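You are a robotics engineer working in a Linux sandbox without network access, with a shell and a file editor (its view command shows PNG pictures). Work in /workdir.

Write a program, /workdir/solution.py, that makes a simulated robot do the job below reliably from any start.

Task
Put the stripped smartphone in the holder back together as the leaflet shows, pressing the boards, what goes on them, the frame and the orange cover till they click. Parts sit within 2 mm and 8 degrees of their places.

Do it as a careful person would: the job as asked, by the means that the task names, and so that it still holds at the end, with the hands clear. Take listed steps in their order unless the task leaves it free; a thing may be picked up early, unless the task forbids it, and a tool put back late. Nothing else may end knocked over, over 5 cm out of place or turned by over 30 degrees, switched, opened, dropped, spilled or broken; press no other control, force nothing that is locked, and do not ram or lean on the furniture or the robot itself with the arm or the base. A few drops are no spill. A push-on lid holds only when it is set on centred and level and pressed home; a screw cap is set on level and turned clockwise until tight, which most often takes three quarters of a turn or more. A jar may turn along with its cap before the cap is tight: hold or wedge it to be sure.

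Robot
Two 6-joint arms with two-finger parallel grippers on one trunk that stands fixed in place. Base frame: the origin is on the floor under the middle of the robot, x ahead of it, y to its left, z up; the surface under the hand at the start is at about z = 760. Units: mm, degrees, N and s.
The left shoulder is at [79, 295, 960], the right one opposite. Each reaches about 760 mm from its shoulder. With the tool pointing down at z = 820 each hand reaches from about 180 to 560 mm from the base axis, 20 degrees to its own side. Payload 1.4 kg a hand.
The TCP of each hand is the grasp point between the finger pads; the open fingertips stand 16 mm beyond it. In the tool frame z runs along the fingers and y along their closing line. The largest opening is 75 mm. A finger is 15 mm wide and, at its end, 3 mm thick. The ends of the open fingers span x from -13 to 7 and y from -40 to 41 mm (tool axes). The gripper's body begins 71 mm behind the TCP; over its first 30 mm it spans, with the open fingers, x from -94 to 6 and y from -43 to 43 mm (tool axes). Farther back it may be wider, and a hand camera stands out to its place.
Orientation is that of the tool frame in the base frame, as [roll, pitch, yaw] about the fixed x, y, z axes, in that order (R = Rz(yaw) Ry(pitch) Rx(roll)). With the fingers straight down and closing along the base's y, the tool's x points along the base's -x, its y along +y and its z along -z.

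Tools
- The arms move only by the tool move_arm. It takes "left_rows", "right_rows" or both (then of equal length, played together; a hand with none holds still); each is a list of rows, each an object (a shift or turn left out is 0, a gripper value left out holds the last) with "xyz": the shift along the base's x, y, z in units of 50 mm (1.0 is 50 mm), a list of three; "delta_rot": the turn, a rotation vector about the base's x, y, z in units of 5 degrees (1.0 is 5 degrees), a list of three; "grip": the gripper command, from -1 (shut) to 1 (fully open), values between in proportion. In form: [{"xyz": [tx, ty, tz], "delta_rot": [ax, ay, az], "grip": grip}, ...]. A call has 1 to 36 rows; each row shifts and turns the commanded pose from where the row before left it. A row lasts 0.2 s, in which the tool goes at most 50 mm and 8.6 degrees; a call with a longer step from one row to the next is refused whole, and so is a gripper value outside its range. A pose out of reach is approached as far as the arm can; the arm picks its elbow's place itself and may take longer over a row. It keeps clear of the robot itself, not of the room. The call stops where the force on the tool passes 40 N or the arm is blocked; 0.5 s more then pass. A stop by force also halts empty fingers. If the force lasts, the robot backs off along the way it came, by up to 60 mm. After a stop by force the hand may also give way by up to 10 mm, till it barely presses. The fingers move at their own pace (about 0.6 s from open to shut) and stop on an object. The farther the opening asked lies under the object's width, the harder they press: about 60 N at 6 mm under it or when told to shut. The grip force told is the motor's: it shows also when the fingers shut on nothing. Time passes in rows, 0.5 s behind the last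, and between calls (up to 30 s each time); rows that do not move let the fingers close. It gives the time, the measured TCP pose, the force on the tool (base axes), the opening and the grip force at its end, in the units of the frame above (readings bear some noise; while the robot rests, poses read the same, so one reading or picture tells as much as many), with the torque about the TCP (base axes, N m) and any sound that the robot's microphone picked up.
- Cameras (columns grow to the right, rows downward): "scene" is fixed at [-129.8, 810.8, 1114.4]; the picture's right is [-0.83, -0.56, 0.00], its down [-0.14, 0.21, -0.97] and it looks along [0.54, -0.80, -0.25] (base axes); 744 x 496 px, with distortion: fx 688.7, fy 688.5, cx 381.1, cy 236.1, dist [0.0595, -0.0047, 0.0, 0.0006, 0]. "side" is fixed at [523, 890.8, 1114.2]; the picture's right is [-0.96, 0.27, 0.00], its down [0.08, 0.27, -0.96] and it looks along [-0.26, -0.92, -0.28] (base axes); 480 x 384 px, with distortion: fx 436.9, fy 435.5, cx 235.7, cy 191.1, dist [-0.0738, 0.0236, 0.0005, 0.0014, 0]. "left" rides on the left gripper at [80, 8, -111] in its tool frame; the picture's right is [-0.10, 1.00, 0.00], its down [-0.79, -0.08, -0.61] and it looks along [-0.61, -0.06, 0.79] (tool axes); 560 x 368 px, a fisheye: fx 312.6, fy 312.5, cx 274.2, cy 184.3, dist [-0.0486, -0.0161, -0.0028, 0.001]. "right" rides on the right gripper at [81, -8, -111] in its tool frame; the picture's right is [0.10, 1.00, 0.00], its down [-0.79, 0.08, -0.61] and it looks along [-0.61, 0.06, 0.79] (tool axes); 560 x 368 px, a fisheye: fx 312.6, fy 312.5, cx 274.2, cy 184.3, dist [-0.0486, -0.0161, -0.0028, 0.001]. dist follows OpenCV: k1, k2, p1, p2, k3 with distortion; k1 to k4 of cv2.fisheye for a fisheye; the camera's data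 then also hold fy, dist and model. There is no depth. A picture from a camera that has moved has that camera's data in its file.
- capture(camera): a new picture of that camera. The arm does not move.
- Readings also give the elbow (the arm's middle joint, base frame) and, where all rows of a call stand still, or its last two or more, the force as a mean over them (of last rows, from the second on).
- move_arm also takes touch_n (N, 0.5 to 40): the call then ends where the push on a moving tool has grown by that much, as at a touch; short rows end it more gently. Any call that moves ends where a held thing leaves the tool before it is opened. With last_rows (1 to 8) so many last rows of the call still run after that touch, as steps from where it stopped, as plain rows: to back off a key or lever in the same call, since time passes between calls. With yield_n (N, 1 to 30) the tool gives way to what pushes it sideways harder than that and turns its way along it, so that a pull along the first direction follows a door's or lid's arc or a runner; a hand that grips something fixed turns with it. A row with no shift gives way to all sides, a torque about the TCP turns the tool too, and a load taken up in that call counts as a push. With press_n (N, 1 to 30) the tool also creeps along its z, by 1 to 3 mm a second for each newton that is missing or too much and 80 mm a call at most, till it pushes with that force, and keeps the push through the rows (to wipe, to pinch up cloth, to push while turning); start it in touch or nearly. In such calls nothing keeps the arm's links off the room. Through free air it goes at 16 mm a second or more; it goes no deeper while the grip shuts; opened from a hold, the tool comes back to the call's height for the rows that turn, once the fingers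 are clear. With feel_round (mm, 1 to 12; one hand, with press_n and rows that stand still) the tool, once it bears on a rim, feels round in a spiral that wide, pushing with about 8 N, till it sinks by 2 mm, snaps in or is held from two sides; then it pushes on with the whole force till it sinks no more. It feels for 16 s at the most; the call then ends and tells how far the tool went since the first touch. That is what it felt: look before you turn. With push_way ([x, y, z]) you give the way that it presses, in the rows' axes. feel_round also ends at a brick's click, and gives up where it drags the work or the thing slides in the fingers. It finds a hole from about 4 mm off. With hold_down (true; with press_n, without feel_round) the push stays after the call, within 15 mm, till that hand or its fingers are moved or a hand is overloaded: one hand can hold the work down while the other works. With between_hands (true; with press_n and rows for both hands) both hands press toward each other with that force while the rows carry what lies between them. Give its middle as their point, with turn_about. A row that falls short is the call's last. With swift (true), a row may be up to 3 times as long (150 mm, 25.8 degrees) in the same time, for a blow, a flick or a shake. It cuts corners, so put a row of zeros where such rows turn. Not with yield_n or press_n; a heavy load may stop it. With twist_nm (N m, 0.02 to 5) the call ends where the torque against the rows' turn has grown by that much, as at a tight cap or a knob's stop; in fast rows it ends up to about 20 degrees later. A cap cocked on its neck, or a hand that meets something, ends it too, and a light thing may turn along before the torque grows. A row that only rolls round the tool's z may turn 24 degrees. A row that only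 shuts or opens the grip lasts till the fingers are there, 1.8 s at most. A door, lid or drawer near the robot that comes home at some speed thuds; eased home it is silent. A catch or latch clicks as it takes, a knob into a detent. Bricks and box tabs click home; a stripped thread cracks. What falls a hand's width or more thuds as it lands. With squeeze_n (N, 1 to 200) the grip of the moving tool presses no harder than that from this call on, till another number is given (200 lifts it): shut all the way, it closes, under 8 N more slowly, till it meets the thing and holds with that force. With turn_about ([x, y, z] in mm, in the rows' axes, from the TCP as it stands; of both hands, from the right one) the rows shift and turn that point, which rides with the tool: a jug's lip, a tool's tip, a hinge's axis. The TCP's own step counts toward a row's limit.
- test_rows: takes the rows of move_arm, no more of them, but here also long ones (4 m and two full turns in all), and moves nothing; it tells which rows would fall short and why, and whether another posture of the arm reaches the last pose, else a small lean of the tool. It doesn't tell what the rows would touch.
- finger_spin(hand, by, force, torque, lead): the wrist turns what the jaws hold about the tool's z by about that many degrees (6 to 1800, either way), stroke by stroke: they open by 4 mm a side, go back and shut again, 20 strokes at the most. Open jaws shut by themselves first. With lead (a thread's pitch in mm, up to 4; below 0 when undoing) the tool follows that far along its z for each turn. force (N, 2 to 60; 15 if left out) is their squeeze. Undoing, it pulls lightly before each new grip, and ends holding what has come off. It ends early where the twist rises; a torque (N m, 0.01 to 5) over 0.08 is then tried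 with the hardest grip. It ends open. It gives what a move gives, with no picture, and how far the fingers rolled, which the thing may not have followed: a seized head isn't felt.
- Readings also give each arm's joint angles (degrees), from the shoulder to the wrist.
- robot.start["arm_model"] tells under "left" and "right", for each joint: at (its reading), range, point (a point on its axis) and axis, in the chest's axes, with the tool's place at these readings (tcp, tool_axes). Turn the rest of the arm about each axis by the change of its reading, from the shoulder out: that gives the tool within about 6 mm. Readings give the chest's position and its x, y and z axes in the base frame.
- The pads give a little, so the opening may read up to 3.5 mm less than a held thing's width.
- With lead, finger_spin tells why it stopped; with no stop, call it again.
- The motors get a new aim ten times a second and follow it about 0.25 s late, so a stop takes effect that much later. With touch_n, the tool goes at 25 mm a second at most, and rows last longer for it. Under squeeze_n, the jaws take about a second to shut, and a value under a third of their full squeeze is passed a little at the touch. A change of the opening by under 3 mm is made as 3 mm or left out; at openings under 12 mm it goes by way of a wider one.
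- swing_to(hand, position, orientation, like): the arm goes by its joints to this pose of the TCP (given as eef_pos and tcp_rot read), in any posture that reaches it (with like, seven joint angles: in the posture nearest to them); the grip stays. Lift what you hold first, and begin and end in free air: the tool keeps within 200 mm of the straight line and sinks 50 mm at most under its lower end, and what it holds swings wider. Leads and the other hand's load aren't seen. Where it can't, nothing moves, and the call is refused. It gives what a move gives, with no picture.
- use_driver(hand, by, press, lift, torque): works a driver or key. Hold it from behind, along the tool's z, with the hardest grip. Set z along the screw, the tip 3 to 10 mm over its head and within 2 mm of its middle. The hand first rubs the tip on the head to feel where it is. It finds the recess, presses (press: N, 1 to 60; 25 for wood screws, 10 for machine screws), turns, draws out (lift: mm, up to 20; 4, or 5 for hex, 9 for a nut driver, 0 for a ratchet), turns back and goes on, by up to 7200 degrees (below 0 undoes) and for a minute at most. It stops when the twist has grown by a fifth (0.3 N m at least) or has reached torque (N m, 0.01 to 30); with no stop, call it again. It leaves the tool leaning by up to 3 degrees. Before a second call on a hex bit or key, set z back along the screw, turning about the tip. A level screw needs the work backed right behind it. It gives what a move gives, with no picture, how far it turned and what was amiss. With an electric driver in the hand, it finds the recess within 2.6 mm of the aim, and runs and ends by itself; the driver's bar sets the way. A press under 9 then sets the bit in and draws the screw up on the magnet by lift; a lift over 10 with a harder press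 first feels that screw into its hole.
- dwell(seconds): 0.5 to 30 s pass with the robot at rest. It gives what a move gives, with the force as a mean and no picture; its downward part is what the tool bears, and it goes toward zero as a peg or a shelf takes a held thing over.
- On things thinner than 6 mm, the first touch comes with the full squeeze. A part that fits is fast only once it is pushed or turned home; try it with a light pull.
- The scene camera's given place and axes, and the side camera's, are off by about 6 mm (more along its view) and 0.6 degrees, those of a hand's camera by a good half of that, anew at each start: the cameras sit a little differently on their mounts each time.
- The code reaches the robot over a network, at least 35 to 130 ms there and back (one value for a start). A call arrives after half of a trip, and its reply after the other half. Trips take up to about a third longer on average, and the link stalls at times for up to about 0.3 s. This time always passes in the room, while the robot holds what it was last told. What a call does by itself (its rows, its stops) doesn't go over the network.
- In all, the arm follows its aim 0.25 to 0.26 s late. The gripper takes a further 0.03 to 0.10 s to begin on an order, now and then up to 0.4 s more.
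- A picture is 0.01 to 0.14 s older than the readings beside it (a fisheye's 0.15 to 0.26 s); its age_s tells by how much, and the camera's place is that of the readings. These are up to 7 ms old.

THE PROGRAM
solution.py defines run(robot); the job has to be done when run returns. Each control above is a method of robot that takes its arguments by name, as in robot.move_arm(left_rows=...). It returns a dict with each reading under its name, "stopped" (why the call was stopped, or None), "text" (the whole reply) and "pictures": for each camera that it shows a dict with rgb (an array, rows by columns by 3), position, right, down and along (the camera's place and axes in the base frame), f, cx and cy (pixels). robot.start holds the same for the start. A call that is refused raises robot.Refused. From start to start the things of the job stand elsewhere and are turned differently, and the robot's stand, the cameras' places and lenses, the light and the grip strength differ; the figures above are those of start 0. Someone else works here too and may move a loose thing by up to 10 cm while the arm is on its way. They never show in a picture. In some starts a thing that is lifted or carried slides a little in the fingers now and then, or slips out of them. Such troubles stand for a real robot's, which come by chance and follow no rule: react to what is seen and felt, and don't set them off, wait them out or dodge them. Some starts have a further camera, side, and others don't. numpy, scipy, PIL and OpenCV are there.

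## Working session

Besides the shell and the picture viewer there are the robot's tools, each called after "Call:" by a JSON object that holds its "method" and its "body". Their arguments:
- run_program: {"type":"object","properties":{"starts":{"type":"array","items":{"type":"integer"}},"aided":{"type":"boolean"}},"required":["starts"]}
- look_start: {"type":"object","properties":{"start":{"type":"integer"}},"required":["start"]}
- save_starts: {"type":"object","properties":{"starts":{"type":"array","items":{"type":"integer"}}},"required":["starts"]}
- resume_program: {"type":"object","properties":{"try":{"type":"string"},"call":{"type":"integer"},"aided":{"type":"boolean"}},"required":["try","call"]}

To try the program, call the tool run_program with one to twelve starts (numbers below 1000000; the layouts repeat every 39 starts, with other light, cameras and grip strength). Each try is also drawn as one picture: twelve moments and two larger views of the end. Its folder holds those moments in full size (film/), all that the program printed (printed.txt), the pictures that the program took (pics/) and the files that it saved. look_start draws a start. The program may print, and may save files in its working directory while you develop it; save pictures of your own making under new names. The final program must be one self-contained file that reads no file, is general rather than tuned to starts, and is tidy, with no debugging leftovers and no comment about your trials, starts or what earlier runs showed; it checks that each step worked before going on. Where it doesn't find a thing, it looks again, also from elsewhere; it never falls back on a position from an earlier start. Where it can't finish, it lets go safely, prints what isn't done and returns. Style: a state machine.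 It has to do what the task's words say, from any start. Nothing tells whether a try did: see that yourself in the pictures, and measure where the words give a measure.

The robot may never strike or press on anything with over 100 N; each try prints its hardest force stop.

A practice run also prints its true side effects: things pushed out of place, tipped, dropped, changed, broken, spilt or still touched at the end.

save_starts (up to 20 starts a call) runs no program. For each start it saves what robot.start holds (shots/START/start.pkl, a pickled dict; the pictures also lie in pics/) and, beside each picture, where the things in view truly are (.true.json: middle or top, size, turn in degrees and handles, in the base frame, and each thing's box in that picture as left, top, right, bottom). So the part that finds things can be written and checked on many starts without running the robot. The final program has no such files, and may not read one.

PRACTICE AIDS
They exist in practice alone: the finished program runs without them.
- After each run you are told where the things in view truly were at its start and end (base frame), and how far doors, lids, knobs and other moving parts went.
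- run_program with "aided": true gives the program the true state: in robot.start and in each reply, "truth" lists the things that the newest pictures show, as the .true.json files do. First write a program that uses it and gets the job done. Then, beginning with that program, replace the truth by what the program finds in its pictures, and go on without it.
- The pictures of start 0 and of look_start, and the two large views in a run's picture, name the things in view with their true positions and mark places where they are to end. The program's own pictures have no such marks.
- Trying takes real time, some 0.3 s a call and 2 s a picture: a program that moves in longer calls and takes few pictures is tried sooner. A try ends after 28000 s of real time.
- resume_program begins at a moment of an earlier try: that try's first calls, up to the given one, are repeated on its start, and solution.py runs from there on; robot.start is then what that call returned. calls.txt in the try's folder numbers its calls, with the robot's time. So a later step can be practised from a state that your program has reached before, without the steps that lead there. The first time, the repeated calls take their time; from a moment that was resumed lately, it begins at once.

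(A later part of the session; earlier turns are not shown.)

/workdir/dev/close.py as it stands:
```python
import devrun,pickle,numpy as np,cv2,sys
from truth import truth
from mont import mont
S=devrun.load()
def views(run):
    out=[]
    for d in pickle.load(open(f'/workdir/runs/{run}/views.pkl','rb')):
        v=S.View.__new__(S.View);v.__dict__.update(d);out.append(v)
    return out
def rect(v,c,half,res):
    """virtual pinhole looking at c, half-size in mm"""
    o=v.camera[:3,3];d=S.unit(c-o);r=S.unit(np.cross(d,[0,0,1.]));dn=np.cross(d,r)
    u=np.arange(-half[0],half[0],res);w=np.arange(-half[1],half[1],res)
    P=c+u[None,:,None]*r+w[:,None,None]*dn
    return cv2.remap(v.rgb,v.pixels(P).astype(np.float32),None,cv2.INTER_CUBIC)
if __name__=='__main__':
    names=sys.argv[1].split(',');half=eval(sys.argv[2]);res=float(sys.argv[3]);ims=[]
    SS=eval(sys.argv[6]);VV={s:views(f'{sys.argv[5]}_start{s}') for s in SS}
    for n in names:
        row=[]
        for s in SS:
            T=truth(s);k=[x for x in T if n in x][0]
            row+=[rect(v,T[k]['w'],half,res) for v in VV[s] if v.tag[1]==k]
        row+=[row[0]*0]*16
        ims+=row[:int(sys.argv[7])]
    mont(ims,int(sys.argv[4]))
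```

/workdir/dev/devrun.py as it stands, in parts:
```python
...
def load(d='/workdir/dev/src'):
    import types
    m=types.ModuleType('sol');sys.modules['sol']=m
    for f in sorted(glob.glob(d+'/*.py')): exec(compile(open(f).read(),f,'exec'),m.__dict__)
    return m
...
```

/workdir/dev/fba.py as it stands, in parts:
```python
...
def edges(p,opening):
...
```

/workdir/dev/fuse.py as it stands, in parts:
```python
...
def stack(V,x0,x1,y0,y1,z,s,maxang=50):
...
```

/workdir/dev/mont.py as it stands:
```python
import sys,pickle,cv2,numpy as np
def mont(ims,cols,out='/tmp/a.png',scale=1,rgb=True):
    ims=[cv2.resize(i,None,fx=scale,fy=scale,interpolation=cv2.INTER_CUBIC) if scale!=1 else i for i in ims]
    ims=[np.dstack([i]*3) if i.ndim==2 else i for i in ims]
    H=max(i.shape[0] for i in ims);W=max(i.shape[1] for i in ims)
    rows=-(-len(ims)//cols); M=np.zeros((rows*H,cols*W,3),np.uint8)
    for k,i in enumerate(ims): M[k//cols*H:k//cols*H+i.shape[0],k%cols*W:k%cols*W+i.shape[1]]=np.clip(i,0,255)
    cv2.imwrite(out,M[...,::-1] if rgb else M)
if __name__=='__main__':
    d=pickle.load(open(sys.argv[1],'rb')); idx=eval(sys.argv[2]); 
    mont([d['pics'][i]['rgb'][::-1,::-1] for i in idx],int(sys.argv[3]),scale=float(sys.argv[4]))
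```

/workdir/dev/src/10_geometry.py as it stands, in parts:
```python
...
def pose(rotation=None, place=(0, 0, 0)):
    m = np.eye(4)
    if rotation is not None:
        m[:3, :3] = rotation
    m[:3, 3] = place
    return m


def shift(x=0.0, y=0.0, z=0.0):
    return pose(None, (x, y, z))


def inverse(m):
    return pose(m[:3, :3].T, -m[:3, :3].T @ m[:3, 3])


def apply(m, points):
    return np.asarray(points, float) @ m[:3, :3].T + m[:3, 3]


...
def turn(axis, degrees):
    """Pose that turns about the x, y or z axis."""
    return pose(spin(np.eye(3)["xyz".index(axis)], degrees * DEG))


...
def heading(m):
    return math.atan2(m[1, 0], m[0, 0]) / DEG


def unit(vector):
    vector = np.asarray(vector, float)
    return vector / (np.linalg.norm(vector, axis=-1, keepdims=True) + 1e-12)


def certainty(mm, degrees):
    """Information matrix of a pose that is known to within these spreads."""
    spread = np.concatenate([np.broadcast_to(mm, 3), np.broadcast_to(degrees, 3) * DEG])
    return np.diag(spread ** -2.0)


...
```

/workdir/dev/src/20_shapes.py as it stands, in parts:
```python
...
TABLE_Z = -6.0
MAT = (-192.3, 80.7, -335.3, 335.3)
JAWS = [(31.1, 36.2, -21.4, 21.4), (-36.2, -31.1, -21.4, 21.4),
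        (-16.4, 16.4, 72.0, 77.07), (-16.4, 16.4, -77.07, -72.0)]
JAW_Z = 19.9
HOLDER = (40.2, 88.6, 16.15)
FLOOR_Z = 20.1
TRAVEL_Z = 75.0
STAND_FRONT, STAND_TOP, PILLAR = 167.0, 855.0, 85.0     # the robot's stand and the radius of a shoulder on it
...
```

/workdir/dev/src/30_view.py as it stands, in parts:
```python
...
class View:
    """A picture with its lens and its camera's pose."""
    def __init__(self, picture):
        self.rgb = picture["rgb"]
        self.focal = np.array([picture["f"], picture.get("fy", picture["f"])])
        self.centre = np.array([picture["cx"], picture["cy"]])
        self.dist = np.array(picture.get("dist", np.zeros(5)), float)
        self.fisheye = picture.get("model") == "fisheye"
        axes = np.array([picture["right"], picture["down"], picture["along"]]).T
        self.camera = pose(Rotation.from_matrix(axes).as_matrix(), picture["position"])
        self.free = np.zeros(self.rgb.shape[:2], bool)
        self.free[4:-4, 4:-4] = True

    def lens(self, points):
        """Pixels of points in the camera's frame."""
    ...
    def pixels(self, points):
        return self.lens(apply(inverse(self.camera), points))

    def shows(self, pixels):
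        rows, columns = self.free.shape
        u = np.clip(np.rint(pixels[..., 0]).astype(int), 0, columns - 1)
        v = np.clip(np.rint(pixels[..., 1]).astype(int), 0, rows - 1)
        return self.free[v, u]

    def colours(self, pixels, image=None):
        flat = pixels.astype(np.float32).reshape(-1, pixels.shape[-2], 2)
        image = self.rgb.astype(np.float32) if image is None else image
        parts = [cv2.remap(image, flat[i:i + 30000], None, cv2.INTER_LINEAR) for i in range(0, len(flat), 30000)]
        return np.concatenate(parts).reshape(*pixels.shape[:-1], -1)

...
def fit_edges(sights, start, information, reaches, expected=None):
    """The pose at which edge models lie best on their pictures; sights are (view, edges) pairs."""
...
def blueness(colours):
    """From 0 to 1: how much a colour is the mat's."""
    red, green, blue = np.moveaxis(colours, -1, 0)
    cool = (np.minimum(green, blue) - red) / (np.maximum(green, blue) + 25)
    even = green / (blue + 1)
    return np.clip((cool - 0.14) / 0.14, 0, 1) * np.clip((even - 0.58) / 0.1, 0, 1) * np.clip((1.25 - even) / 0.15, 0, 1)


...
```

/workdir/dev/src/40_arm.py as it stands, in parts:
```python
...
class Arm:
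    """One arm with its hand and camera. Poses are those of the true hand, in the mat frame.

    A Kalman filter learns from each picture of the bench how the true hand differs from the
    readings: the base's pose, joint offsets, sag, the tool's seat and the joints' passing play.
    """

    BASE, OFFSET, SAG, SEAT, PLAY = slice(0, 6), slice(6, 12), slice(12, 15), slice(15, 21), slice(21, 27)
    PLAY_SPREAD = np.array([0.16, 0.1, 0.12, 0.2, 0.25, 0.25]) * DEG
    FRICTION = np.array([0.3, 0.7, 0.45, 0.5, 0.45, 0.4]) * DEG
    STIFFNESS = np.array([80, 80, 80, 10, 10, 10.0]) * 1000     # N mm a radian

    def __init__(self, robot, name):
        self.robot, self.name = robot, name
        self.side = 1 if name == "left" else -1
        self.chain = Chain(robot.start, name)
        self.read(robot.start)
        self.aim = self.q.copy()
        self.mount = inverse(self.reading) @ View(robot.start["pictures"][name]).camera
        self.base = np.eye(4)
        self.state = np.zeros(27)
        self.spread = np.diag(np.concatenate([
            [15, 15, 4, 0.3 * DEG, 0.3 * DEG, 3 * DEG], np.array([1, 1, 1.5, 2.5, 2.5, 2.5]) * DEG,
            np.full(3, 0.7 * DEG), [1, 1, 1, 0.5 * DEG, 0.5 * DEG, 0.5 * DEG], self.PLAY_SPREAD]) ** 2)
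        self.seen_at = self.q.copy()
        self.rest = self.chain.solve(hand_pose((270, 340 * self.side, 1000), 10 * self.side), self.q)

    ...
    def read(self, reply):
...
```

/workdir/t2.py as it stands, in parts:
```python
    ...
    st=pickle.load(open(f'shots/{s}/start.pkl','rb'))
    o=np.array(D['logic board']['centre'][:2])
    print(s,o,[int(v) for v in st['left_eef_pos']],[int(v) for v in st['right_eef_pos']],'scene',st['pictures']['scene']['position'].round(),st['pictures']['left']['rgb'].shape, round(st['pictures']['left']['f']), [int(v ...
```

```bash
cd /workdir/dev; python3 - <<'E'
s=open('src/20_shapes.py').read()
s=s.replace('''MAT = (-192.3, 80.7, -335.3, 335.3)
JAWS = [(31.1, 36.2, -21.4, 21.4), (-36.2, -31.1, -21.4, 21.4),
        (-16.4, 16.4, 72.0, 77.07), (-16.4, 16.4, -77.07, -72.0)]
JAW_Z = 19.9
HOLDER = (40.2, 88.6, 16.15)
FLOOR_Z = 20.1
''','''MAT = (-190.2, 79.9, -330.8, 330.8)
JAWS = [(30.9, 35.95, -21.25, 21.25), (-35.95, -30.9, -21.25, 21.25),
        (-16.3, 16.3, 71.5, 76.53), (-16.3, 16.3, -76.53, -71.5)]
JAW_Z = 19.3
HOLDER = (39.92, 88.0, 15.58)
FLOOR_Z = 19.5
''')
open('src/20_shapes.py','w').write(s)
s=open('src/40_arm.py').read()
s=s.replace('''        self.state = np.zeros(27)
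''','''        self.state = np.zeros(27)
        self.state[[4, 7]] = -0.8 * DEG, 0.65 * DEG
''').replace("[15, 15, 4, 0.3 * DEG, 0.3 * DEG, 3 * DEG]","[20, 30, 5, 0.5 * DEG, 0.5 * DEG, 3 * DEG]").replace("[1, 1, 1, 0.5 * DEG, 0.5 * DEG, 0.5 * DEG]","[0.5, 0.5, 0.5, 0.25 * DEG, 0.25 * DEG, 0.25 * DEG]").replace("[0.16, 0.1, 0.12, 0.2, 0.25, 0.25]","[0.16, 0.1, 0.12, 0.24, 0.2, 0.2]")
open('src/40_arm.py','w').write(s)
E
cat > col.py <<'E'
from close import *
np.set_printoptions(precision=2,suppress=True,linewidth=200)
def feats(v):
    im=v.rgb.astype(np.float32);w=(S.blueness(im)>.9)&v.free
    t=np.log(np.median(im[w][:,1]/im[w][:,2])/.84)
    im=im*np.float32(np.exp([-t,0,t]));lv=im[...,1:].mean(-1);g=np.median(lv[w])
    b=lambda x:cv2.GaussianBlur(cv2.resize(np.float32(x),None,fx=1/8,fy=1/8,interpolation=cv2.INTER_AREA),(0,0),3)
    level=cv2.resize((b(lv*w)+.02*g)/(b(w)+.02),im.shape[1::-1]);c=im/level[...,None];s=c.sum(-1)+.2
    return np.dstack([np.log(s/3),(c[...,0]-c[...,1])/s,(c[...,1]-c[...,2])/s])
def grid(x,y,z,n=5): return np.array([[a,b,z] for a in np.linspace(*x,n) for b in np.linspace(*y,n)])
def circ(r,z): a=np.arange(12)*np.pi/6;return np.c_[r*np.cos(a),r*np.sin(a),0*a+z]
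def side(x,y,z): return ('side',x,y,z)
Q={'earpiece':{'red':grid((-5,5),(-1.7,1.7),5.2),'side':side(7,3.5,2.5),'mat':circ(16,0)},
'selfie':{'top':circ(3.9,5),'lens':circ(1.5,5.3),'side':side(4.5,4.5,2.5)},
'headphone':{'white':np.vstack([grid((-3,3),(y,y),5.8) for y in(-1.85,1.85,5.6,-5.6)]),'gold':np.vstack([grid((-2,2),(y,y),6) for y in(-3.7,0,3.7)]),'side':side(4,6.5,3)},
'motor':{'ring':circ(4.2,5.2),'blue':circ(2,5.3),'side':side(4,4,2.5)},
'wide':{'top':circ(4.2,5.2),'ring':circ(2.2,6),'side':side(5,5,2.5)},
'main':{'top':grid((-5,5),(-5,5),6.8,2),'lens':circ(3.5,7.2),'side':side(6,6,3)},
'loud':{'grille':grid((-3,3),(-5,5),5.6),'rim':grid((-5.2,5.2),(-8,8),5.3,2),'side':side(6,9,2.5)},
'shield':{'top':grid((-6,6),(-5.5,5.5),3.8,4),'side':side(7.5,7,2)},
'sim':{'top':grid((-5.3,5.3),(-6,6),3.8,2),'red':grid((-3.2,3.2),(-3.6,3.6),4,2),'gold':circ(1,4),'side':side(6.5,7.5,2)},
'clip':{'top':grid((-7,7),(-3,3),2.4)},
'battery':{'top':grid((-3,12),(-20,18),6),'yellow':grid((-20,20),(24,24.5),6)},
'strip':{'top':grid((-2,2),(-28,28),5.4),'end':grid((-1.5,1.5),(-34,34),5.6,2)},
'charging':{'top':grid((-11,-3),(-7,7),2),'usb':grid((5,9),(-10,-6),5.6)},
'logic':{'top':grid((-3,3),(-5,15),2),'lug':grid((23.5,23.5),(-4,4),6.6)},
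'cover':{'top':grid((-25,25),(-60,25),10.5),'black':grid((-5,5),(36,46),10.9),'side':side(30,71,5)},
'frame':{'top':grid((-20,20),(52,62),10.7),'label':grid((-15,15),(20,28),11),'side':side(28,69.5,5)}}
for n,q in Q.items():
    D,_=pickle.load(open(f'pba_{n}.pkl','rb'));R={k:[] for k in q}
    for d,p in D:
        v=S.View.__new__(S.View);v.__dict__.update(d)
        try: F=feats(v)
        except Exception: continue
        cam=S.unit(S.apply(S.inverse(p),v.camera[:3,3]))
        for k,P in q.items():
            if isinstance(P,tuple):
                _,x,y,z=P;P=[]
                for s in(-1,1):
                    if s*cam[0]>.4: P+=[[s*x,u*y,z] for u in(-.5,0,.5)]
                    if s*cam[1]>.4: P+=[[u*x,s*y,z] for u in(-.5,0,.5)]
                if not P: continue
            px=v.pixels(S.apply(p,P));ok=v.shows(px)
            if ok.any(): R[k].append(v.colours(px[ok][None],F)[0])
    for k,r in R.items():
        r=np.vstack(r);lo,m,hi=np.nanpercentile(r,[5,50,95],axis=0);print(f'{n:9s} {k:6s}',' | '.join(f'{a:5.2f} {b:5.2f} {c:5.2f}' for a,b,c in zip(lo,m,hi)))
R={'table':[],'wood':[],'mat':[]}
for s in(4,32,10):
  for v in views(f'011_start{s}'):
    if v.tag[1]!='survey': continue
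    F=feats(v)
    for k,P in(('table',grid((-214,-196),(-300,300),-6,20)),('table',grid((-200,0),(340,380),-6,10)),('table',grid((-200,0),(-380,-340),-6,10)),('wood',grid((90,130),(-330,-200),-6,10)),('mat',grid((-180,70),(-320,320),0,30))):
        px=v.pixels(P);ok=v.shows(px)
        if ok.any(): R[k].append(v.colours(px[ok][None],F)[0])
for k,r in R.items():
    r=np.vstack(r);lo,m,hi=np.nanpercentile(r,[15,50,85],axis=0);print(f'{k:16s}',' | '.join(f'{a:5.2f} {b:5.2f} {c:5.2f}' for a,b,c in zip(lo,m,hi)))
E
python3 col.py 2>&1 | grep -v -i warn
```

```text
earpiece  red    -0.43 -0.30 -0.20 |  0.26  0.34  0.41 |  0.01  0.02  0.02
earpiece  side   -1.97 -1.70 -1.45 | -0.20 -0.14 -0.10 | -0.08 -0.05 -0.03
earpiece  mat    -0.23 -0.15 -0.09 | -0.24 -0.22 -0.19 | -0.07 -0.07 -0.06
selfie    top    -0.28 -0.11  0.07 |  0.08  0.17  0.20 |  0.06  0.13  0.17
selfie    lens   -1.08 -0.75 -0.28 |  0.00  0.02  0.04 | -0.00  0.01  0.03
selfie    side   -1.09 -0.90 -0.75 |  0.12  0.15  0.18 |  0.10  0.13  0.17
headphone white  -0.62  0.39  0.51 | -0.00  0.01  0.03 |  0.01  0.03  0.07
headphone gold   -1.27  0.12  0.67 |  0.00  0.08  0.10 |  0.01  0.14  0.16
headphone side   -1.87 -0.51 -0.38 | -0.13 -0.03  0.01 | -0.04  0.01  0.02
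motor     ring    0.01  0.32  0.62 | -0.03 -0.01  0.01 | -0.01  0.01  0.02
motor     blue   -0.45 -0.30 -0.18 | -0.10 -0.08 -0.05 | -0.19 -0.16 -0.12
motor     side   -0.71 -0.55 -0.33 | -0.26 -0.20 -0.11 | -0.05 -0.04 -0.01
wide      top    -1.05 -0.78 -0.42 | -0.08 -0.01  0.01 | -0.12 -0.01  0.02
wide      ring   -0.38 -0.19  0.03 | -0.08 -0.05 -0.02 | -0.17 -0.13 -0.08
wide      side   -1.90 -1.63 -1.38 | -0.20 -0.15 -0.12 | -0.08 -0.06 -0.04
main      top     0.02  0.33  0.73 | -0.02 -0.00  0.01 |  0.01  0.02  0.03
main      lens   -1.07 -0.78 -0.34 | -0.02 -0.00  0.01 | -0.01  0.00  0.02
main      side   -0.75 -0.62 -0.45 | -0.31 -0.25 -0.18 | -0.07 -0.05 -0.03
loud      grille -0.63 -0.30 -0.02 | -0.00  0.02  0.03 |  0.03  0.04  0.06
loud      rim    -0.61 -0.43 -0.29 | -0.08 -0.05 -0.00 | -0.03 -0.02  0.00
loud      side   -1.39 -1.18 -1.04 | -0.14 -0.10 -0.04 | -0.06 -0.04 -0.01
shield    top    -0.54  0.05  0.62 |  0.05  0.08  0.10 |  0.15  0.18  0.20
shield    side   -1.02 -0.75 -0.55 | -0.29 -0.20 -0.12 |  0.13  0.17  0.22
sim       top     0.35  0.50  0.60 | -0.01  0.01  0.01 |  0.01  0.02  0.02
sim       red    -0.44 -0.18  0.02 |  0.19  0.27  0.39 |  0.01  0.02  0.04
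sim       gold   -0.47  0.03  0.52 |  0.06  0.11  0.13 |  0.19  0.21  0.25
sim       side   -0.31 -0.02  0.14 | -0.04 -0.03 -0.01 | -0.01  0.00  0.01
clip      top    -0.34 -0.12  0.27 |  0.01  0.02  0.03 |  0.02  0.03  0.04
battery   top     0.12  0.42  0.62 | -0.01 -0.01  0.01 |  0.01  0.01  0.02
battery   yellow -0.20  0.04  0.31 |  0.01  0.10  0.13 |  0.01  0.27  0.37
strip     top    -0.23 -0.05  0.21 |  0.13  0.19  0.23 |  0.08  0.14  0.21
strip     end     0.09  0.40  0.61 |  0.01  0.01  0.03 |  0.02  0.03  0.04
charging  top    -0.86 -0.36  0.04 | -0.36 -0.15 -0.07 |  0.06  0.13  0.23
charging  usb     0.14  0.47  0.69 |  0.00  0.01  0.04 |  0.02  0.03  0.04
logic     top    -0.87 -0.48  0.14 | -0.15 -0.05 -0.01 | -0.15 -0.07  0.01
logic     lug    -0.16  0.14  0.28 | -0.01  0.01  0.01 | -0.00  0.01  0.02
cover     top    -0.46 -0.16  0.02 |  0.24  0.28  0.32 |  0.10  0.13  0.15
cover     black  -1.20 -0.90 -0.48 | -0.01  0.01  0.02 |  0.00  0.01  0.03
cover     side   -0.78 -0.61 -0.07 |  0.18  0.23  0.26 |  0.06  0.10  0.13
frame     top    -0.91 -0.57 -0.22 | -0.02 -0.00  0.01 | -0.02 -0.00  0.01
frame     label   0.35  0.61  0.81 | -0.01  0.01  0.01 |  0.01  0.02  0.03
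frame     side   -1.59 -0.96 -0.80 | -0.21 -0.16 -0.01 | -0.10 -0.07  0.03
table            -1.42 -1.21 -0.97 |  0.02  0.04  0.06 |  0.03  0.04  0.06
wood             -0.13 -0.06  0.05 |  0.10  0.13  0.16 |  0.19  0.25  0.29
mat              -0.31 -0.14 -0.10 | -0.23 -0.21 -0.00 | -0.07 -0.07  0.00
```

```bash
cd /workdir/dev; cat > src/25_parts.py <<'E'


# ---------------------------------------------------------------- the parts
# A part's frame has its origin under its middle and, once it is seated, the mat frame's axes.

class Paint(enum.Enum):
    """Brightness against the mat's (log), red over green, green over blue; then their spreads."""
    MAT = (-0.2, -0.22, -0.065, 0.35, 0.055, 0.03)
    TABLE = (-1.2, 0.035, 0.04, 0.3, 0.04, 0.035)
    WOOD = (-0.1, 0.13, 0.25, 0.4, 0.04, 0.06)
    RED = (-0.28, 0.31, 0.02, 0.3, 0.09, 0.04)
    AMBER = (-0.1, 0.17, 0.135, 0.35, 0.05, 0.045)
    ORANGE = (-0.2, 0.27, 0.125, 0.4, 0.055, 0.04)
    BLACK = (-0.85, -0.01, 0.0, 0.4, 0.05, 0.04)
    GREY = (-0.45, -0.01, 0.01, 0.35, 0.045, 0.04)
    STEEL = (0.0, 0.01, 0.025, 0.45, 0.04, 0.035)
    WHITE = (0.4, 0.0, 0.02, 0.35, 0.045, 0.04)
    GOLD = (0.1, 0.08, 0.16, 0.5, 0.045, 0.06)
    YELLOW = (0.05, 0.1, 0.26, 0.35, 0.045, 0.09)
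    BLUE = (-0.3, -0.07, -0.14, 0.3, 0.045, 0.045)
    GREEN = (-0.45, -0.19, 0.14, 0.4, 0.11, 0.07)
    NAVY = (-0.5, -0.06, -0.07, 0.4, 0.06, 0.06)
    SHADOW = (-1.5, -0.12, -0.04, 0.5, 0.08, 0.04)
    DIM_WHITE = (-0.35, -0.04, 0.0, 0.35, 0.06, 0.04)
    DIM_ORANGE = (-0.75, 0.18, 0.11, 0.4, 0.07, 0.05)
    MIRROR = (-0.6, -0.2, -0.045, 0.4, 0.09, 0.035)

    @property
    def rgb(self):
        light, warm, green = self.value[:3]
        return math.exp(light) * (1 + np.array([2 * warm + green, green - warm, -warm - 2 * green]))


PAINTS = list(Paint)


@dataclass
class Shape:
    """A block, a disc or a flat patch on a part; one without paint is a hole."""
    size: tuple
    z: tuple
    paint: Paint
    side: Paint = None
    at: tuple = (0.0, 0.0)
    corner: float = 0.0
    solid: bool = True

    def covers(self, points, margin=0.0):
        beyond = np.abs(points[:, :2] - self.at) - np.array(self.size) / 2 + self.corner
        return np.linalg.norm(np.maximum(beyond, 0), axis=1) + np.minimum(beyond.max(1), 0) < self.corner + margin

    def rim(self, gap):
        """Points round its outline, and their outward normals."""
        flat, points, normals = np.array(self.size) / 2 - self.corner, [], []
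        trim = 0 if self.corner else 0.9
        for normal in np.array([[1, 0], [0, 1], [-1, 0], [0, -1]]):
            across = normal[::-1] * [-1, 1]
            out, half = abs(flat @ normal), abs(flat @ across)
            if half > trim:
                for along in np.linspace(trim - half, half - trim, max(2, int(2 * half / gap))):
                    points.append((out + self.corner) * normal + along * across)
                    normals.append(normal)
            count = math.ceil(self.corner * math.pi / 2 / gap)
            for angle in (np.arange(count) + 0.5) * math.pi / 2 / max(count, 1):
                normals.append(normal * math.cos(angle) + across * math.sin(angle))
                points.append(out * normal + half * across + self.corner * normals[-1])
        return np.array(points) + self.at, np.column_stack([normals, np.zeros(len(normals))])


def patch(size, z, paint, at=(0.0, 0.0), corner=0.0):
    return Shape(size, (z, z), paint, None, at, corner, False)


def spot(width, z, paint, at=(0.0, 0.0)):
    return patch((width, width), z, paint, at, width / 2)


def socket(size, at, board):
    """The low wall round a seat on a board."""
    return [Shape((size[0] + 2.5, size[1] + 2.5), (2, 3.1), Paint.WHITE, None, at), patch(size, 2.85, board, at)]


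@dataclass
class Grip:
    """Two opposite faces: their normal's axis, their middle, how far apart and how long and high they are."""
    axis: int
    middle: tuple
    width: float
    length: float
    z: tuple
    floor: float        # the fingers stay this far over the part's underside at its seat
    cost: float = 0.0


class Part:
    def __init__(self, name, shapes, seat, symmetry, grips=None, floor=0.0, on=None, clicks=True, stand=None):
        self.name, self.shapes, self.symmetry, self.on, self.clicks = name, shapes, symmetry, on, clicks
        self.seat, self.stand = shift(*seat), stand
        solids = [shape for shape in shapes if shape.solid]
        self.half = np.max([np.abs(s.at) + np.array(s.size) / 2 for s in solids], axis=0)
        self.height = max(s.z[1] for s in solids)
        self.radius = np.linalg.norm(self.half)
        self.middle = np.array([0, 0, self.height / 2])
        self.corners = np.array(list(itertools.product(*zip(-self.half, self.half), (0, self.height))))
        self.blocks = np.array([[[*(s.at + k * np.array(s.size) / 2), z] for k, z in zip((-1, 1), s.z)] for s in solids])
        self.grips = grips or [Grip(axis, (0, 0), 2 * self.half[axis], 2 * self.half[1 - axis], (0, self.height), floor)
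                               for axis in (0, 1)]
        self.edges = np.vstack([rows for shape in shapes for rows in self.edges_of(shape)])
        self.samples = np.vstack([rows for shape in shapes if shape.paint for rows in self.samples_of(shape)])

    def edges_of(self, shape):
        points, outward = shape.rim(1.2 if self.radius < 20 else 2.0)
        below = [s.paint for s in self.shapes[:self.shapes.index(shape)] if s.covers(np.array([shape.at]))[0]]
        step = unit(shape.paint.rgb - below[-1].rgb) if below and shape.paint and below[-1] else ANY
        each = np.ones((len(points), 1))
        along = np.cross(UP, outward)
        yield np.hstack([points, each * shape.z[1], along, -outward, each * step, each * UP, each * UP])
        if shape.side:
            facing = outward - 0.25 * UP
            yield np.hstack([points, each * shape.z[0], along, each * UP, each * ANY, facing, facing])
            yield np.hstack([points, each * shape.z[0], along, -outward, each * ANY, each * -UP, each * -UP])

    def samples_of(self, shape):
        """Rows of place, normal, area and paint over its faces."""
        def rows(points, z, normals, area, paint):
            return np.column_stack(np.broadcast_arrays(*points.T, z, *np.transpose(normals), area, PAINTS.index(paint)))
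        size, gap = np.array(shape.size), max(1.1, math.sqrt(np.prod(shape.size)) / 9)
        counts = np.ceil(size / gap).astype(int)
        grid = (np.indices(counts).reshape(2, -1).T + 0.5) / counts * size - size / 2 + shape.at
        grid = grid[shape.covers(grid)]
        later = self.shapes[self.shapes.index(shape) + 1:]
        bare = ~np.any([s.covers(grid) for s in later] + [np.zeros(len(grid), bool)], axis=0)
        yield rows(grid[bare], shape.z[1], UP, np.prod(size / counts), shape.paint)
        if shape.side:
            yield rows(grid, shape.z[0], -UP, np.prod(size / counts), shape.paint)
            points, outward = shape.rim(1.5 * gap)
            for part in (0.3, 0.7):
                yield rows(points, np.interp(part, (0, 1), shape.z), outward, 0.75 * gap * np.ptp(shape.z), shape.side)

    def edges_from(self, eye):
        """The edges that the part itself doesn't hide from a place in its frame."""
        points = self.edges[:, None, :3]
        way = unit(eye - points) + 1e-9
        inset = np.array([0.5, 0.5, 0.3])
        a, b = (self.blocks[:, 0] + inset - points) / way, (self.blocks[:, 1] - inset - points) / way
        hidden = np.maximum(np.minimum(a, b).max(2), 0.6) < np.maximum(a, b).min(2)
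        return self.edges[~hidden.any(1)]

    def turns(self):
        """The turns about its z that leave it as it is."""
        return [turn("z", 360 * i / self.symmetry) for i in range(self.symmetry)]


def make_parts():
    """The parts in the leaflet's order."""
    p, disc = Paint, 12
    wall = 2.6
    logic = Part("logic board", [
        Shape((50, 34.5), (0, 2), p.NAVY, p.SHADOW), *socket((13.1, 15.2), (13.15, -7.85), p.NAVY),
        *socket((15.2, 14.2), (-11.5, -6.7), p.NAVY), *socket((10.2, 10.2), (12.0, 10.7), p.NAVY),
        *socket((12.2, 12.2), (-12.5, 10.2), p.NAVY),
        *[Shape((3.5, 12.05), (2, 6.55), p.STEEL, None, (x, 0.1)) for x in (-23.27, 23.27)]],
        (0, 30.8, FLOOR_Z), 1, stand=(15, 135),
        grips=[Grip(0, (0, 0.1), 50, 12, (2, 6.5), 3.0)] + [Grip(1, (x, 0.1), 12, 3.5, (2, 6.5), 3.4, 3) for x in (-23.3, 23.3)])
    charging = Part("charging board", [
        Shape((28.1, 21.3), (0, 2), p.GREEN, p.SHADOW), *socket((12.2, 18.3), (-7.02, -0.36), p.GREEN),
        Shape((7, 6.85), (2, 5.55), p.WHITE, None, (6.75, -7.9))],
        (-6.3, -54.1, FLOOR_Z), 1, stand=(30, -135),
        grips=[Grip(axis, (6.75, -7.9), 7, 7, (2, 5.5), floor) for axis, floor in ((0, 3.3), (1, 2.6))])
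    return [
        Part("headphone module", [Shape((7.9, 12.9), (0, 5.7), p.WHITE, p.DIM_WHITE),
                                  *[patch((5.85, 1.55), 5.9, p.GOLD, (0, y)) for y in (-3.63, 0, 3.63)]],
             (16.9, 57.1, FLOOR_Z), 1, floor=wall, clicks=False),
        Part("selfie camera", [Shape((9.1, 9.1), (0, 5.0), p.AMBER, p.DIM_ORANGE), spot(5.85, 5.25, p.BLACK)],
             (-16.9, 59.1, FLOOR_Z), 4, floor=wall, clicks=False),
        Part("earpiece", [Shape((13.95, 6.95), (0, 4.95), p.BLACK, p.SHADOW), patch((11.4, 4.9), 5.15, p.RED)],
             (0, 60.6, FLOOR_Z), 2, floor=wall, clicks=False),
        Part("vibration motor", [Shape((9.85, 9.85), (0, 5.1), p.WHITE, p.MIRROR, corner=4.925), spot(6.6, 5.25, p.BLUE)],
             (17.4, -55.1, FLOOR_Z), disc, floor=wall, clicks=False),
        charging, logic,
        Part("sim reader", [Shape((13.1, 15.1), (0, 3.7), p.WHITE, p.DIM_WHITE), patch((7.9, 8.9), 3.9, p.RED),
                            patch((4.7, 5.3), 3.95, p.GOLD)],
             (13.15, -7.85, 2), 2, floor=1.4, on=logic, stand=(-150, 15)),
        Part("shield can", [Shape((15.0, 14.05), (0, 3.7), p.GOLD, p.GREEN)],
             (-11.5, -6.7, 2), 2, floor=1.4, on=logic, stand=(-150, 135)),
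        Part("wide camera", [Shape((10, 10), (0, 5.15), p.BLACK, p.SHADOW), spot(5.8, 5.9, p.BLUE), spot(2.8, 5.9, p.BLACK)],
             (12.0, 10.7, 2), 4, floor=1.6, on=logic),
        Part("main camera", [Shape((11.9, 11.9), (0, 6.75), p.WHITE, p.MIRROR), spot(9.65, 7.15, p.BLACK)],
             (-12.5, 10.2, 2), 4, floor=2.0, on=logic),
        Part("loudspeaker", [Shape((11.9, 18), (0, 5.2), p.GREY, p.SHADOW), patch((8.5, 13.3), 5.6, p.STEEL)],
             (-7.02, -0.36, 2), 2, floor=1.6, on=charging),
        Part("battery", [Shape((48, 52), (0, 5.85), p.WHITE, p.DIM_WHITE), patch((48, 4.4), 5.9, p.YELLOW, (0, 23.8))],
             (0, -15.1, FLOOR_Z), 1, floor=2.8, clicks=False),
        Part("link strip", [Shape((7.2, 60.2), (4.3, 5.27), p.AMBER),
                            *[Shape((6.3, 5.1), (0, 5.55), p.WHITE, p.SHADOW, (0, y)) for y in (-33.33, 33.33)]],
             (1.2, -15, FLOOR_Z + 2), 2,
             grips=[Grip(0, (0, 0), 7, 50, (4.3, 5.3), 4.0)] + [Grip(0, (0, y), 7, 6, (0, 5.5), 2, 1) for y in (-33.3, 33.3)]),
        Part("connector clip", [Shape((18.6, 9.1), (1.4, 2.35), p.STEEL),
                                *[Shape((5.6, 8.9), (0, 3.6), p.STEEL, p.MIRROR, (x, 0)) for x in (-12.1, 12.1)],
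                                *[spot(1.85, 3.7, p.BLACK, (x, 0)) for x in (-12.0, 12.0)]],
             (1.2, -11.5, 5.7), 2, floor=0.8, on=logic, stand=(-97, -75)),
        Part("mid frame", [Shape((55.6, 137), (0, 10.5), p.GREY, p.SHADOW, corner=7.2), patch((53, 53.9), 10.5, None, (0, -14.95)),
                           patch((36.6, 13.4), 10.7, p.WHITE, (0, 23.66)), spot(10.7, 10.5, None, (-12.5, 40.75)),
                           spot(8.7, 10.5, None, (12.1, 41.25))],
             (0, 0, FLOOR_Z), 1, floor=4.0),
        Part("rear cover", [Shape((59.05, 140), (0, 10.3), p.ORANGE, p.DIM_ORANGE, corner=9.3),
                            patch((41.9, 17.9), 10.7, p.BLACK, (0, 40.73), 5.2)],
             (0, 0, FLOOR_Z + 1), 1, floor=4.0)]
E
cat > src/35_find.py <<'E'


# ---------------------------------------------------------------- finding parts

def over_mat(points):
    """How far points lie within the mat's outline (negative outside)."""
    x, y = points[..., 0], points[..., 1]
    return np.minimum(np.minimum(x - MAT[0], MAT[1] - x), np.minimum(y - MAT[2], MAT[3] - y))


def tints(view):
    """A picture's colours as Paint gives them, with the mat as the standard of light."""
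    image = view.rgb.astype(np.float32)
    mat = (blueness(image) > 0.9) & view.free
    if mat.sum() < 200:
        mat = view.free
    else:
        cast = np.median(image[mat][:, 1] / image[mat][:, 2]) / 0.84
        image *= np.float32([1 / cast, 1, cast])
    light = image[..., 1:].mean(2)
    total, share = (cv2.GaussianBlur(cv2.resize(np.float32(a), None, fx=1 / 8, fy=1 / 8, interpolation=cv2.INTER_AREA), (0, 0), 3)
                    for a in (light * mat, mat))
    level = cv2.resize((total + 0.02 * np.median(light[mat])) / (share + 0.02), light.shape[::-1])
    red, green, blue = np.moveaxis(image / (level[..., None] + 1), 2, 0)
    whole = red + green + blue + 0.2
    return np.dstack([np.log(whole / 3), (red - green) / whole, (green - blue) / whole]).astype(np.float32)


def likeness(tint, paint):
    centre, spread = np.float32(paint.value).reshape(2, 3)
    return np.exp(-0.5 * (((tint - centre) / spread) ** 2).sum(-1))


class Plan:
    """A view as seen from straight above, with each cell's evidence for each paint."""

    def __init__(self, view, middle, reach, cell=0.7):
        self.eye, self.cell, self.view = view.camera[:3, 3], cell, view
        x, y = (np.arange(m - r, m + r, cell) for m, r in zip(middle[:2], np.broadcast_to(reach, 2)))
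        self.origin = np.array([x[0], y[0]])
        self.ground = np.stack(np.broadcast_arrays(x[:, None], y[None], 0.0), -1)
        pixels = view.pixels(self.ground)
        if view.tints is None:
            view.tints = tints(view)
        self.tint, self.seen = view.colours(pixels, view.tints), view.shows(pixels)
        self.seen[[0, -1]] = self.seen[:, [0, -1]] = False
        depth = over_mat(self.ground)
        self.plain = np.maximum(likeness(self.tint, Paint.MAT) * (depth > -8), (depth < 6) * np.maximum(
            likeness(self.tint, Paint.TABLE), likeness(self.tint, Paint.WOOD)))
        self.evidence = np.zeros((len(PAINTS), *self.seen.shape), np.float32)
        self.known = set()

    def cells(self, points):
        scale = self.eye[2] / (self.eye[2] - points[..., 2:])
        return (self.eye[:2] + (points[..., :2] - self.eye[:2]) * scale - self.origin) / self.cell

    def cover(self, points):
        """The cells behind a convex thing."""
        mask = np.zeros(self.seen.shape, np.uint8)
        cv2.fillConvexPoly(mask, cv2.convexHull(np.rint(self.cells(points)[:, ::-1]).astype(np.int32)), 1)
        return mask > 0

    def leave_out(self, mask):
        self.seen &= ~mask
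        self.evidence[:, mask] = 0

    def weigh(self, part, poses, shifts):
        """The evidence for a part at each pose (rows) moved by each level shift (columns)."""
        for index in set(part.samples[:, 7].astype(int)) - self.known:
            self.evidence[index] = self.seen * np.log((likeness(self.tint, PAINTS[index]) + 0.015) / (self.plain + 0.04))
            self.known.add(index)
        scores = []
        for placed in poses:
            points, normals = apply(placed, part.samples[:, :3]), part.samples[:, 3:6] @ placed[:3, :3].T
            sight = self.eye - points - [*shifts.mean(0), 0]
            areas = part.samples[:, 6] * (sight * normals).sum(1) / sight[:, 2]
            areas *= np.where(normals[:, 2] > 0.5, 1, 0.5)
            facing = areas > 0.1 * part.samples[:, 6]
            scale = self.eye[2] / (self.eye[2] - points[facing, 2]) / self.cell
            u, v = (np.clip((self.cells(points[facing])[:, i] + shifts[:, i, None] * scale + 0.5).astype(int), 0, size - 1)
                    for i, size in enumerate(self.seen.shape))
            scores.append(self.evidence[part.samples[facing, 7].astype(int), u, v] @ areas[facing] / areas[facing].sum())
        return np.array(scores)


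def resting(part, facing, place):
    """The pose of a part with this rotation whose middle is over a place whose z bears it."""
    rotation = facing[:3, :3]
    lowest = ((part.corners - part.middle) @ rotation[2]).min()
    return shift(place[0], place[1], place[2] - lowest) @ pose(rotation) @ shift(*-part.middle)


def search(plan, part, around, reach, bearings, facing=np.eye(4)):
    """The best pose of a part within reach of a place, and the evidence for it."""
    step = np.clip(min(part.half) / 3, 1.2, 4)
    spread = np.arange(-reach, reach + 0.1, step)
    shifts = np.stack(np.meshgrid(spread, spread), -1).reshape(-1, 2)
    fine = np.stack(np.meshgrid(*[np.linspace(-1, 1, 5)] * 2), -1).reshape(-1, 2)
    around, swing = np.array(around, float), np.ptp(bearings) / max(len(bearings) - 1, 1)
    for _ in range(3):
        poses = [resting(part, turn("z", bearing) @ facing, around) for bearing in bearings]
        scores = plan.weigh(part, poses, shifts)
        i, j = np.unravel_index(scores.argmax(), scores.shape)
        around[:2] += shifts[j]
        found = scores[i, j], shift(*shifts[j]) @ poses[i]
        bearings, shifts = bearings[i] + swing * np.linspace(-1, 1, 5), step * fine
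        step, swing = step / 2.5, swing / 2.5
    return found


def fit_part(views, part, start, information, reaches=(3, 2, 1.5), expected=None):
    sights = [(view, part.edges_from(apply(inverse(start), view.camera[:3, 3]))) for view in views]
    return fit_edges(sights, start, information, reaches, expected)
E
python3 - <<'E'
s=open('/workdir/dev/src/30_view.py').read()
s=s.replace("        self.free[4:-4, 4:-4] = True\n","        self.free[4:-4, 4:-4] = True\n        self.tints = None\n")
open('/workdir/dev/src/30_view.py','w').write(s)
s=open('/workdir/dev/close.py').read()
s=s.replace("v.__dict__.update(d);","v.tints=None;v.__dict__.update(d);")
open('/workdir/dev/close.py','w').write(s)
E
cat > t_find.py <<'E'
from close import *
import time
np.set_printoptions(precision=2,suppress=True,linewidth=200)
parts=S.make_parts()
for key,part in zip('headphone selfie earpiece motor charging logic sim shield wide main loud battery strip clip frame cover'.split(),parts):
    D,_=pickle.load(open(f'pba_{key}.pkl','rb'));R=[];t=time.time()
    for d,p in D:
        v=S.View.__new__(S.View);v.tints=None;v.__dict__.update(d)
        plan=S.Plan(v,p[:3,3],part.radius+25,.5 if part.radius<20 else 1)
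        n=360/part.symmetry
        sc,q=S.search(plan,part,p[:3,3]+[3,-2,0],8,np.arange(0,n,min(15,200/part.radius)))
        f=S.fit_part([v],part,q,S.certainty([1.5,1.5,.3],[.3,.3,6]))
        e=lambda q:(np.linalg.norm((q-p)[:2,3]),abs((S.heading(q)-S.heading(p)+n/2)%n-n/2))
        oth=max((S.search(plan,o,p[:3,3],4,np.arange(0,360/o.symmetry,15))[0]*min(1,o.half.prod()/part.half.prod()),o.name[:4]) for o in parts if o is not part and o.radius<2*part.radius) if len(R)%4==0 else (-9,'')
        R.append((sc,*e(q),*e(f.pose),f.share,*oth))
    A=np.array([r[:-1] for r in R]);print(f'{key:9s}',len(part.samples),'score',np.percentile(A[:,0],[0,10,50]),'coarse',np.percentile(A[:,1:3],[50,90],axis=0).T.ravel(),'fine',np.percentile(A[:,3:5],[50,90],axis=0).T.ravel(),'share',np.percentile(A[:,5],[10,50]),'rival %.1f %s'%max((r[-2]-r[0],r[-1]) for r in R))
E
python3 t_find.py
```

```text
headphone 248 score [-0.82  1.67  2.68] coarse [  0.14   2.1    2.14 178.67] fine [  0.05   2.11   0.44 179.74] share [0.36 0.9 ] rival -1.7 vibr
selfie    209 score [0.82 1.7  1.92] coarse [0.22 0.5  3.38 8.24] fine [0.13 0.26 0.5  1.3 ] share [0.86 0.95] rival -1.7 wide
earpiece  230 score [2.05 2.19 2.35] coarse [0.2  0.28 1.33 2.99] fine [0.05 0.17 0.24 0.62] share [0.74 0.83] rival -2.5 wide
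motor     181 score [1.9  2.03 2.16] coarse [ 0.19  0.31  6.   12.  ] fine [ 0.05  0.12  6.   12.  ] share [0.93 0.97] rival -1.4 wide
charging  345 score [1.5  1.58 2.26] coarse [0.21 0.57 1.03 1.97] fine [0.27 0.41 0.14 0.26] share [0.72 0.79] rival -1.2 conn
logic     736 score [1.41 1.72 2.07] coarse [0.2  0.82 0.26 1.52] fine [0.58 0.98 0.1  0.21] share [0.65 0.75] rival -1.6 loud
sim       271 score [1.66 1.93 2.44] coarse [ 0.18  0.57  0.31 87.48] fine [ 0.33  0.76  0.12 84.78] share [0.39 0.96] rival -1.0 head
shield    224 score [1.58 2.45 2.89] coarse [0.32 0.36 0.17 2.91] fine [0.22 0.46 0.2  0.88] share [0.71 0.86] rival -1.7 head
wide      226 score [1.21 1.58 1.96] coarse [ 0.33  0.42  2.55 12.8 ] fine [0.08 0.15 0.48 2.41] share [0.67 0.76] rival -0.9 vibr
main      234 score [1.39 2.09 2.44] coarse [0.09 0.36 2.62 5.41] fine [0.07 0.28 0.31 0.81] share [0.86 0.91] rival -1.2 wide
loud      284 score [2.62 2.64 2.88] coarse [0.32 0.47 0.59 1.91] fine [0.09 0.25 0.11 0.54] share [0.73 0.85] rival -1.7 main
battery   305 score [2.71 2.83 2.94] coarse [1.28 2.62 0.86 1.5 ] fine [1.09 2.   0.08 0.22] share [0.58 0.72] rival -2.1 logi
strip     276 score [0.81 0.87 1.84] coarse [0.5  1.17 0.26 0.64] fine [0.56 0.79 0.08 0.27] share [0.84 0.9 ] rival -1.6 self
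clip      375 score [2.49 2.63 2.81] coarse [0.2  0.25 0.15 0.37] fine [0.21 0.29 0.11 0.22] share [0.71 0.84] rival -1.2 loud
frame     272 score [1.69 1.93 2.43] coarse [1.61 4.   1.2  2.26] fine [1.23 3.79 0.22 0.37] share [0.34 0.66] rival -1.6 conn
cover     288 score [2.09 2.16 2.56] coarse [2.01 3.77 0.85 2.86] fine [1.16 3.4  0.08 0.41] share [0.64 0.91] rival -2.1 link
```

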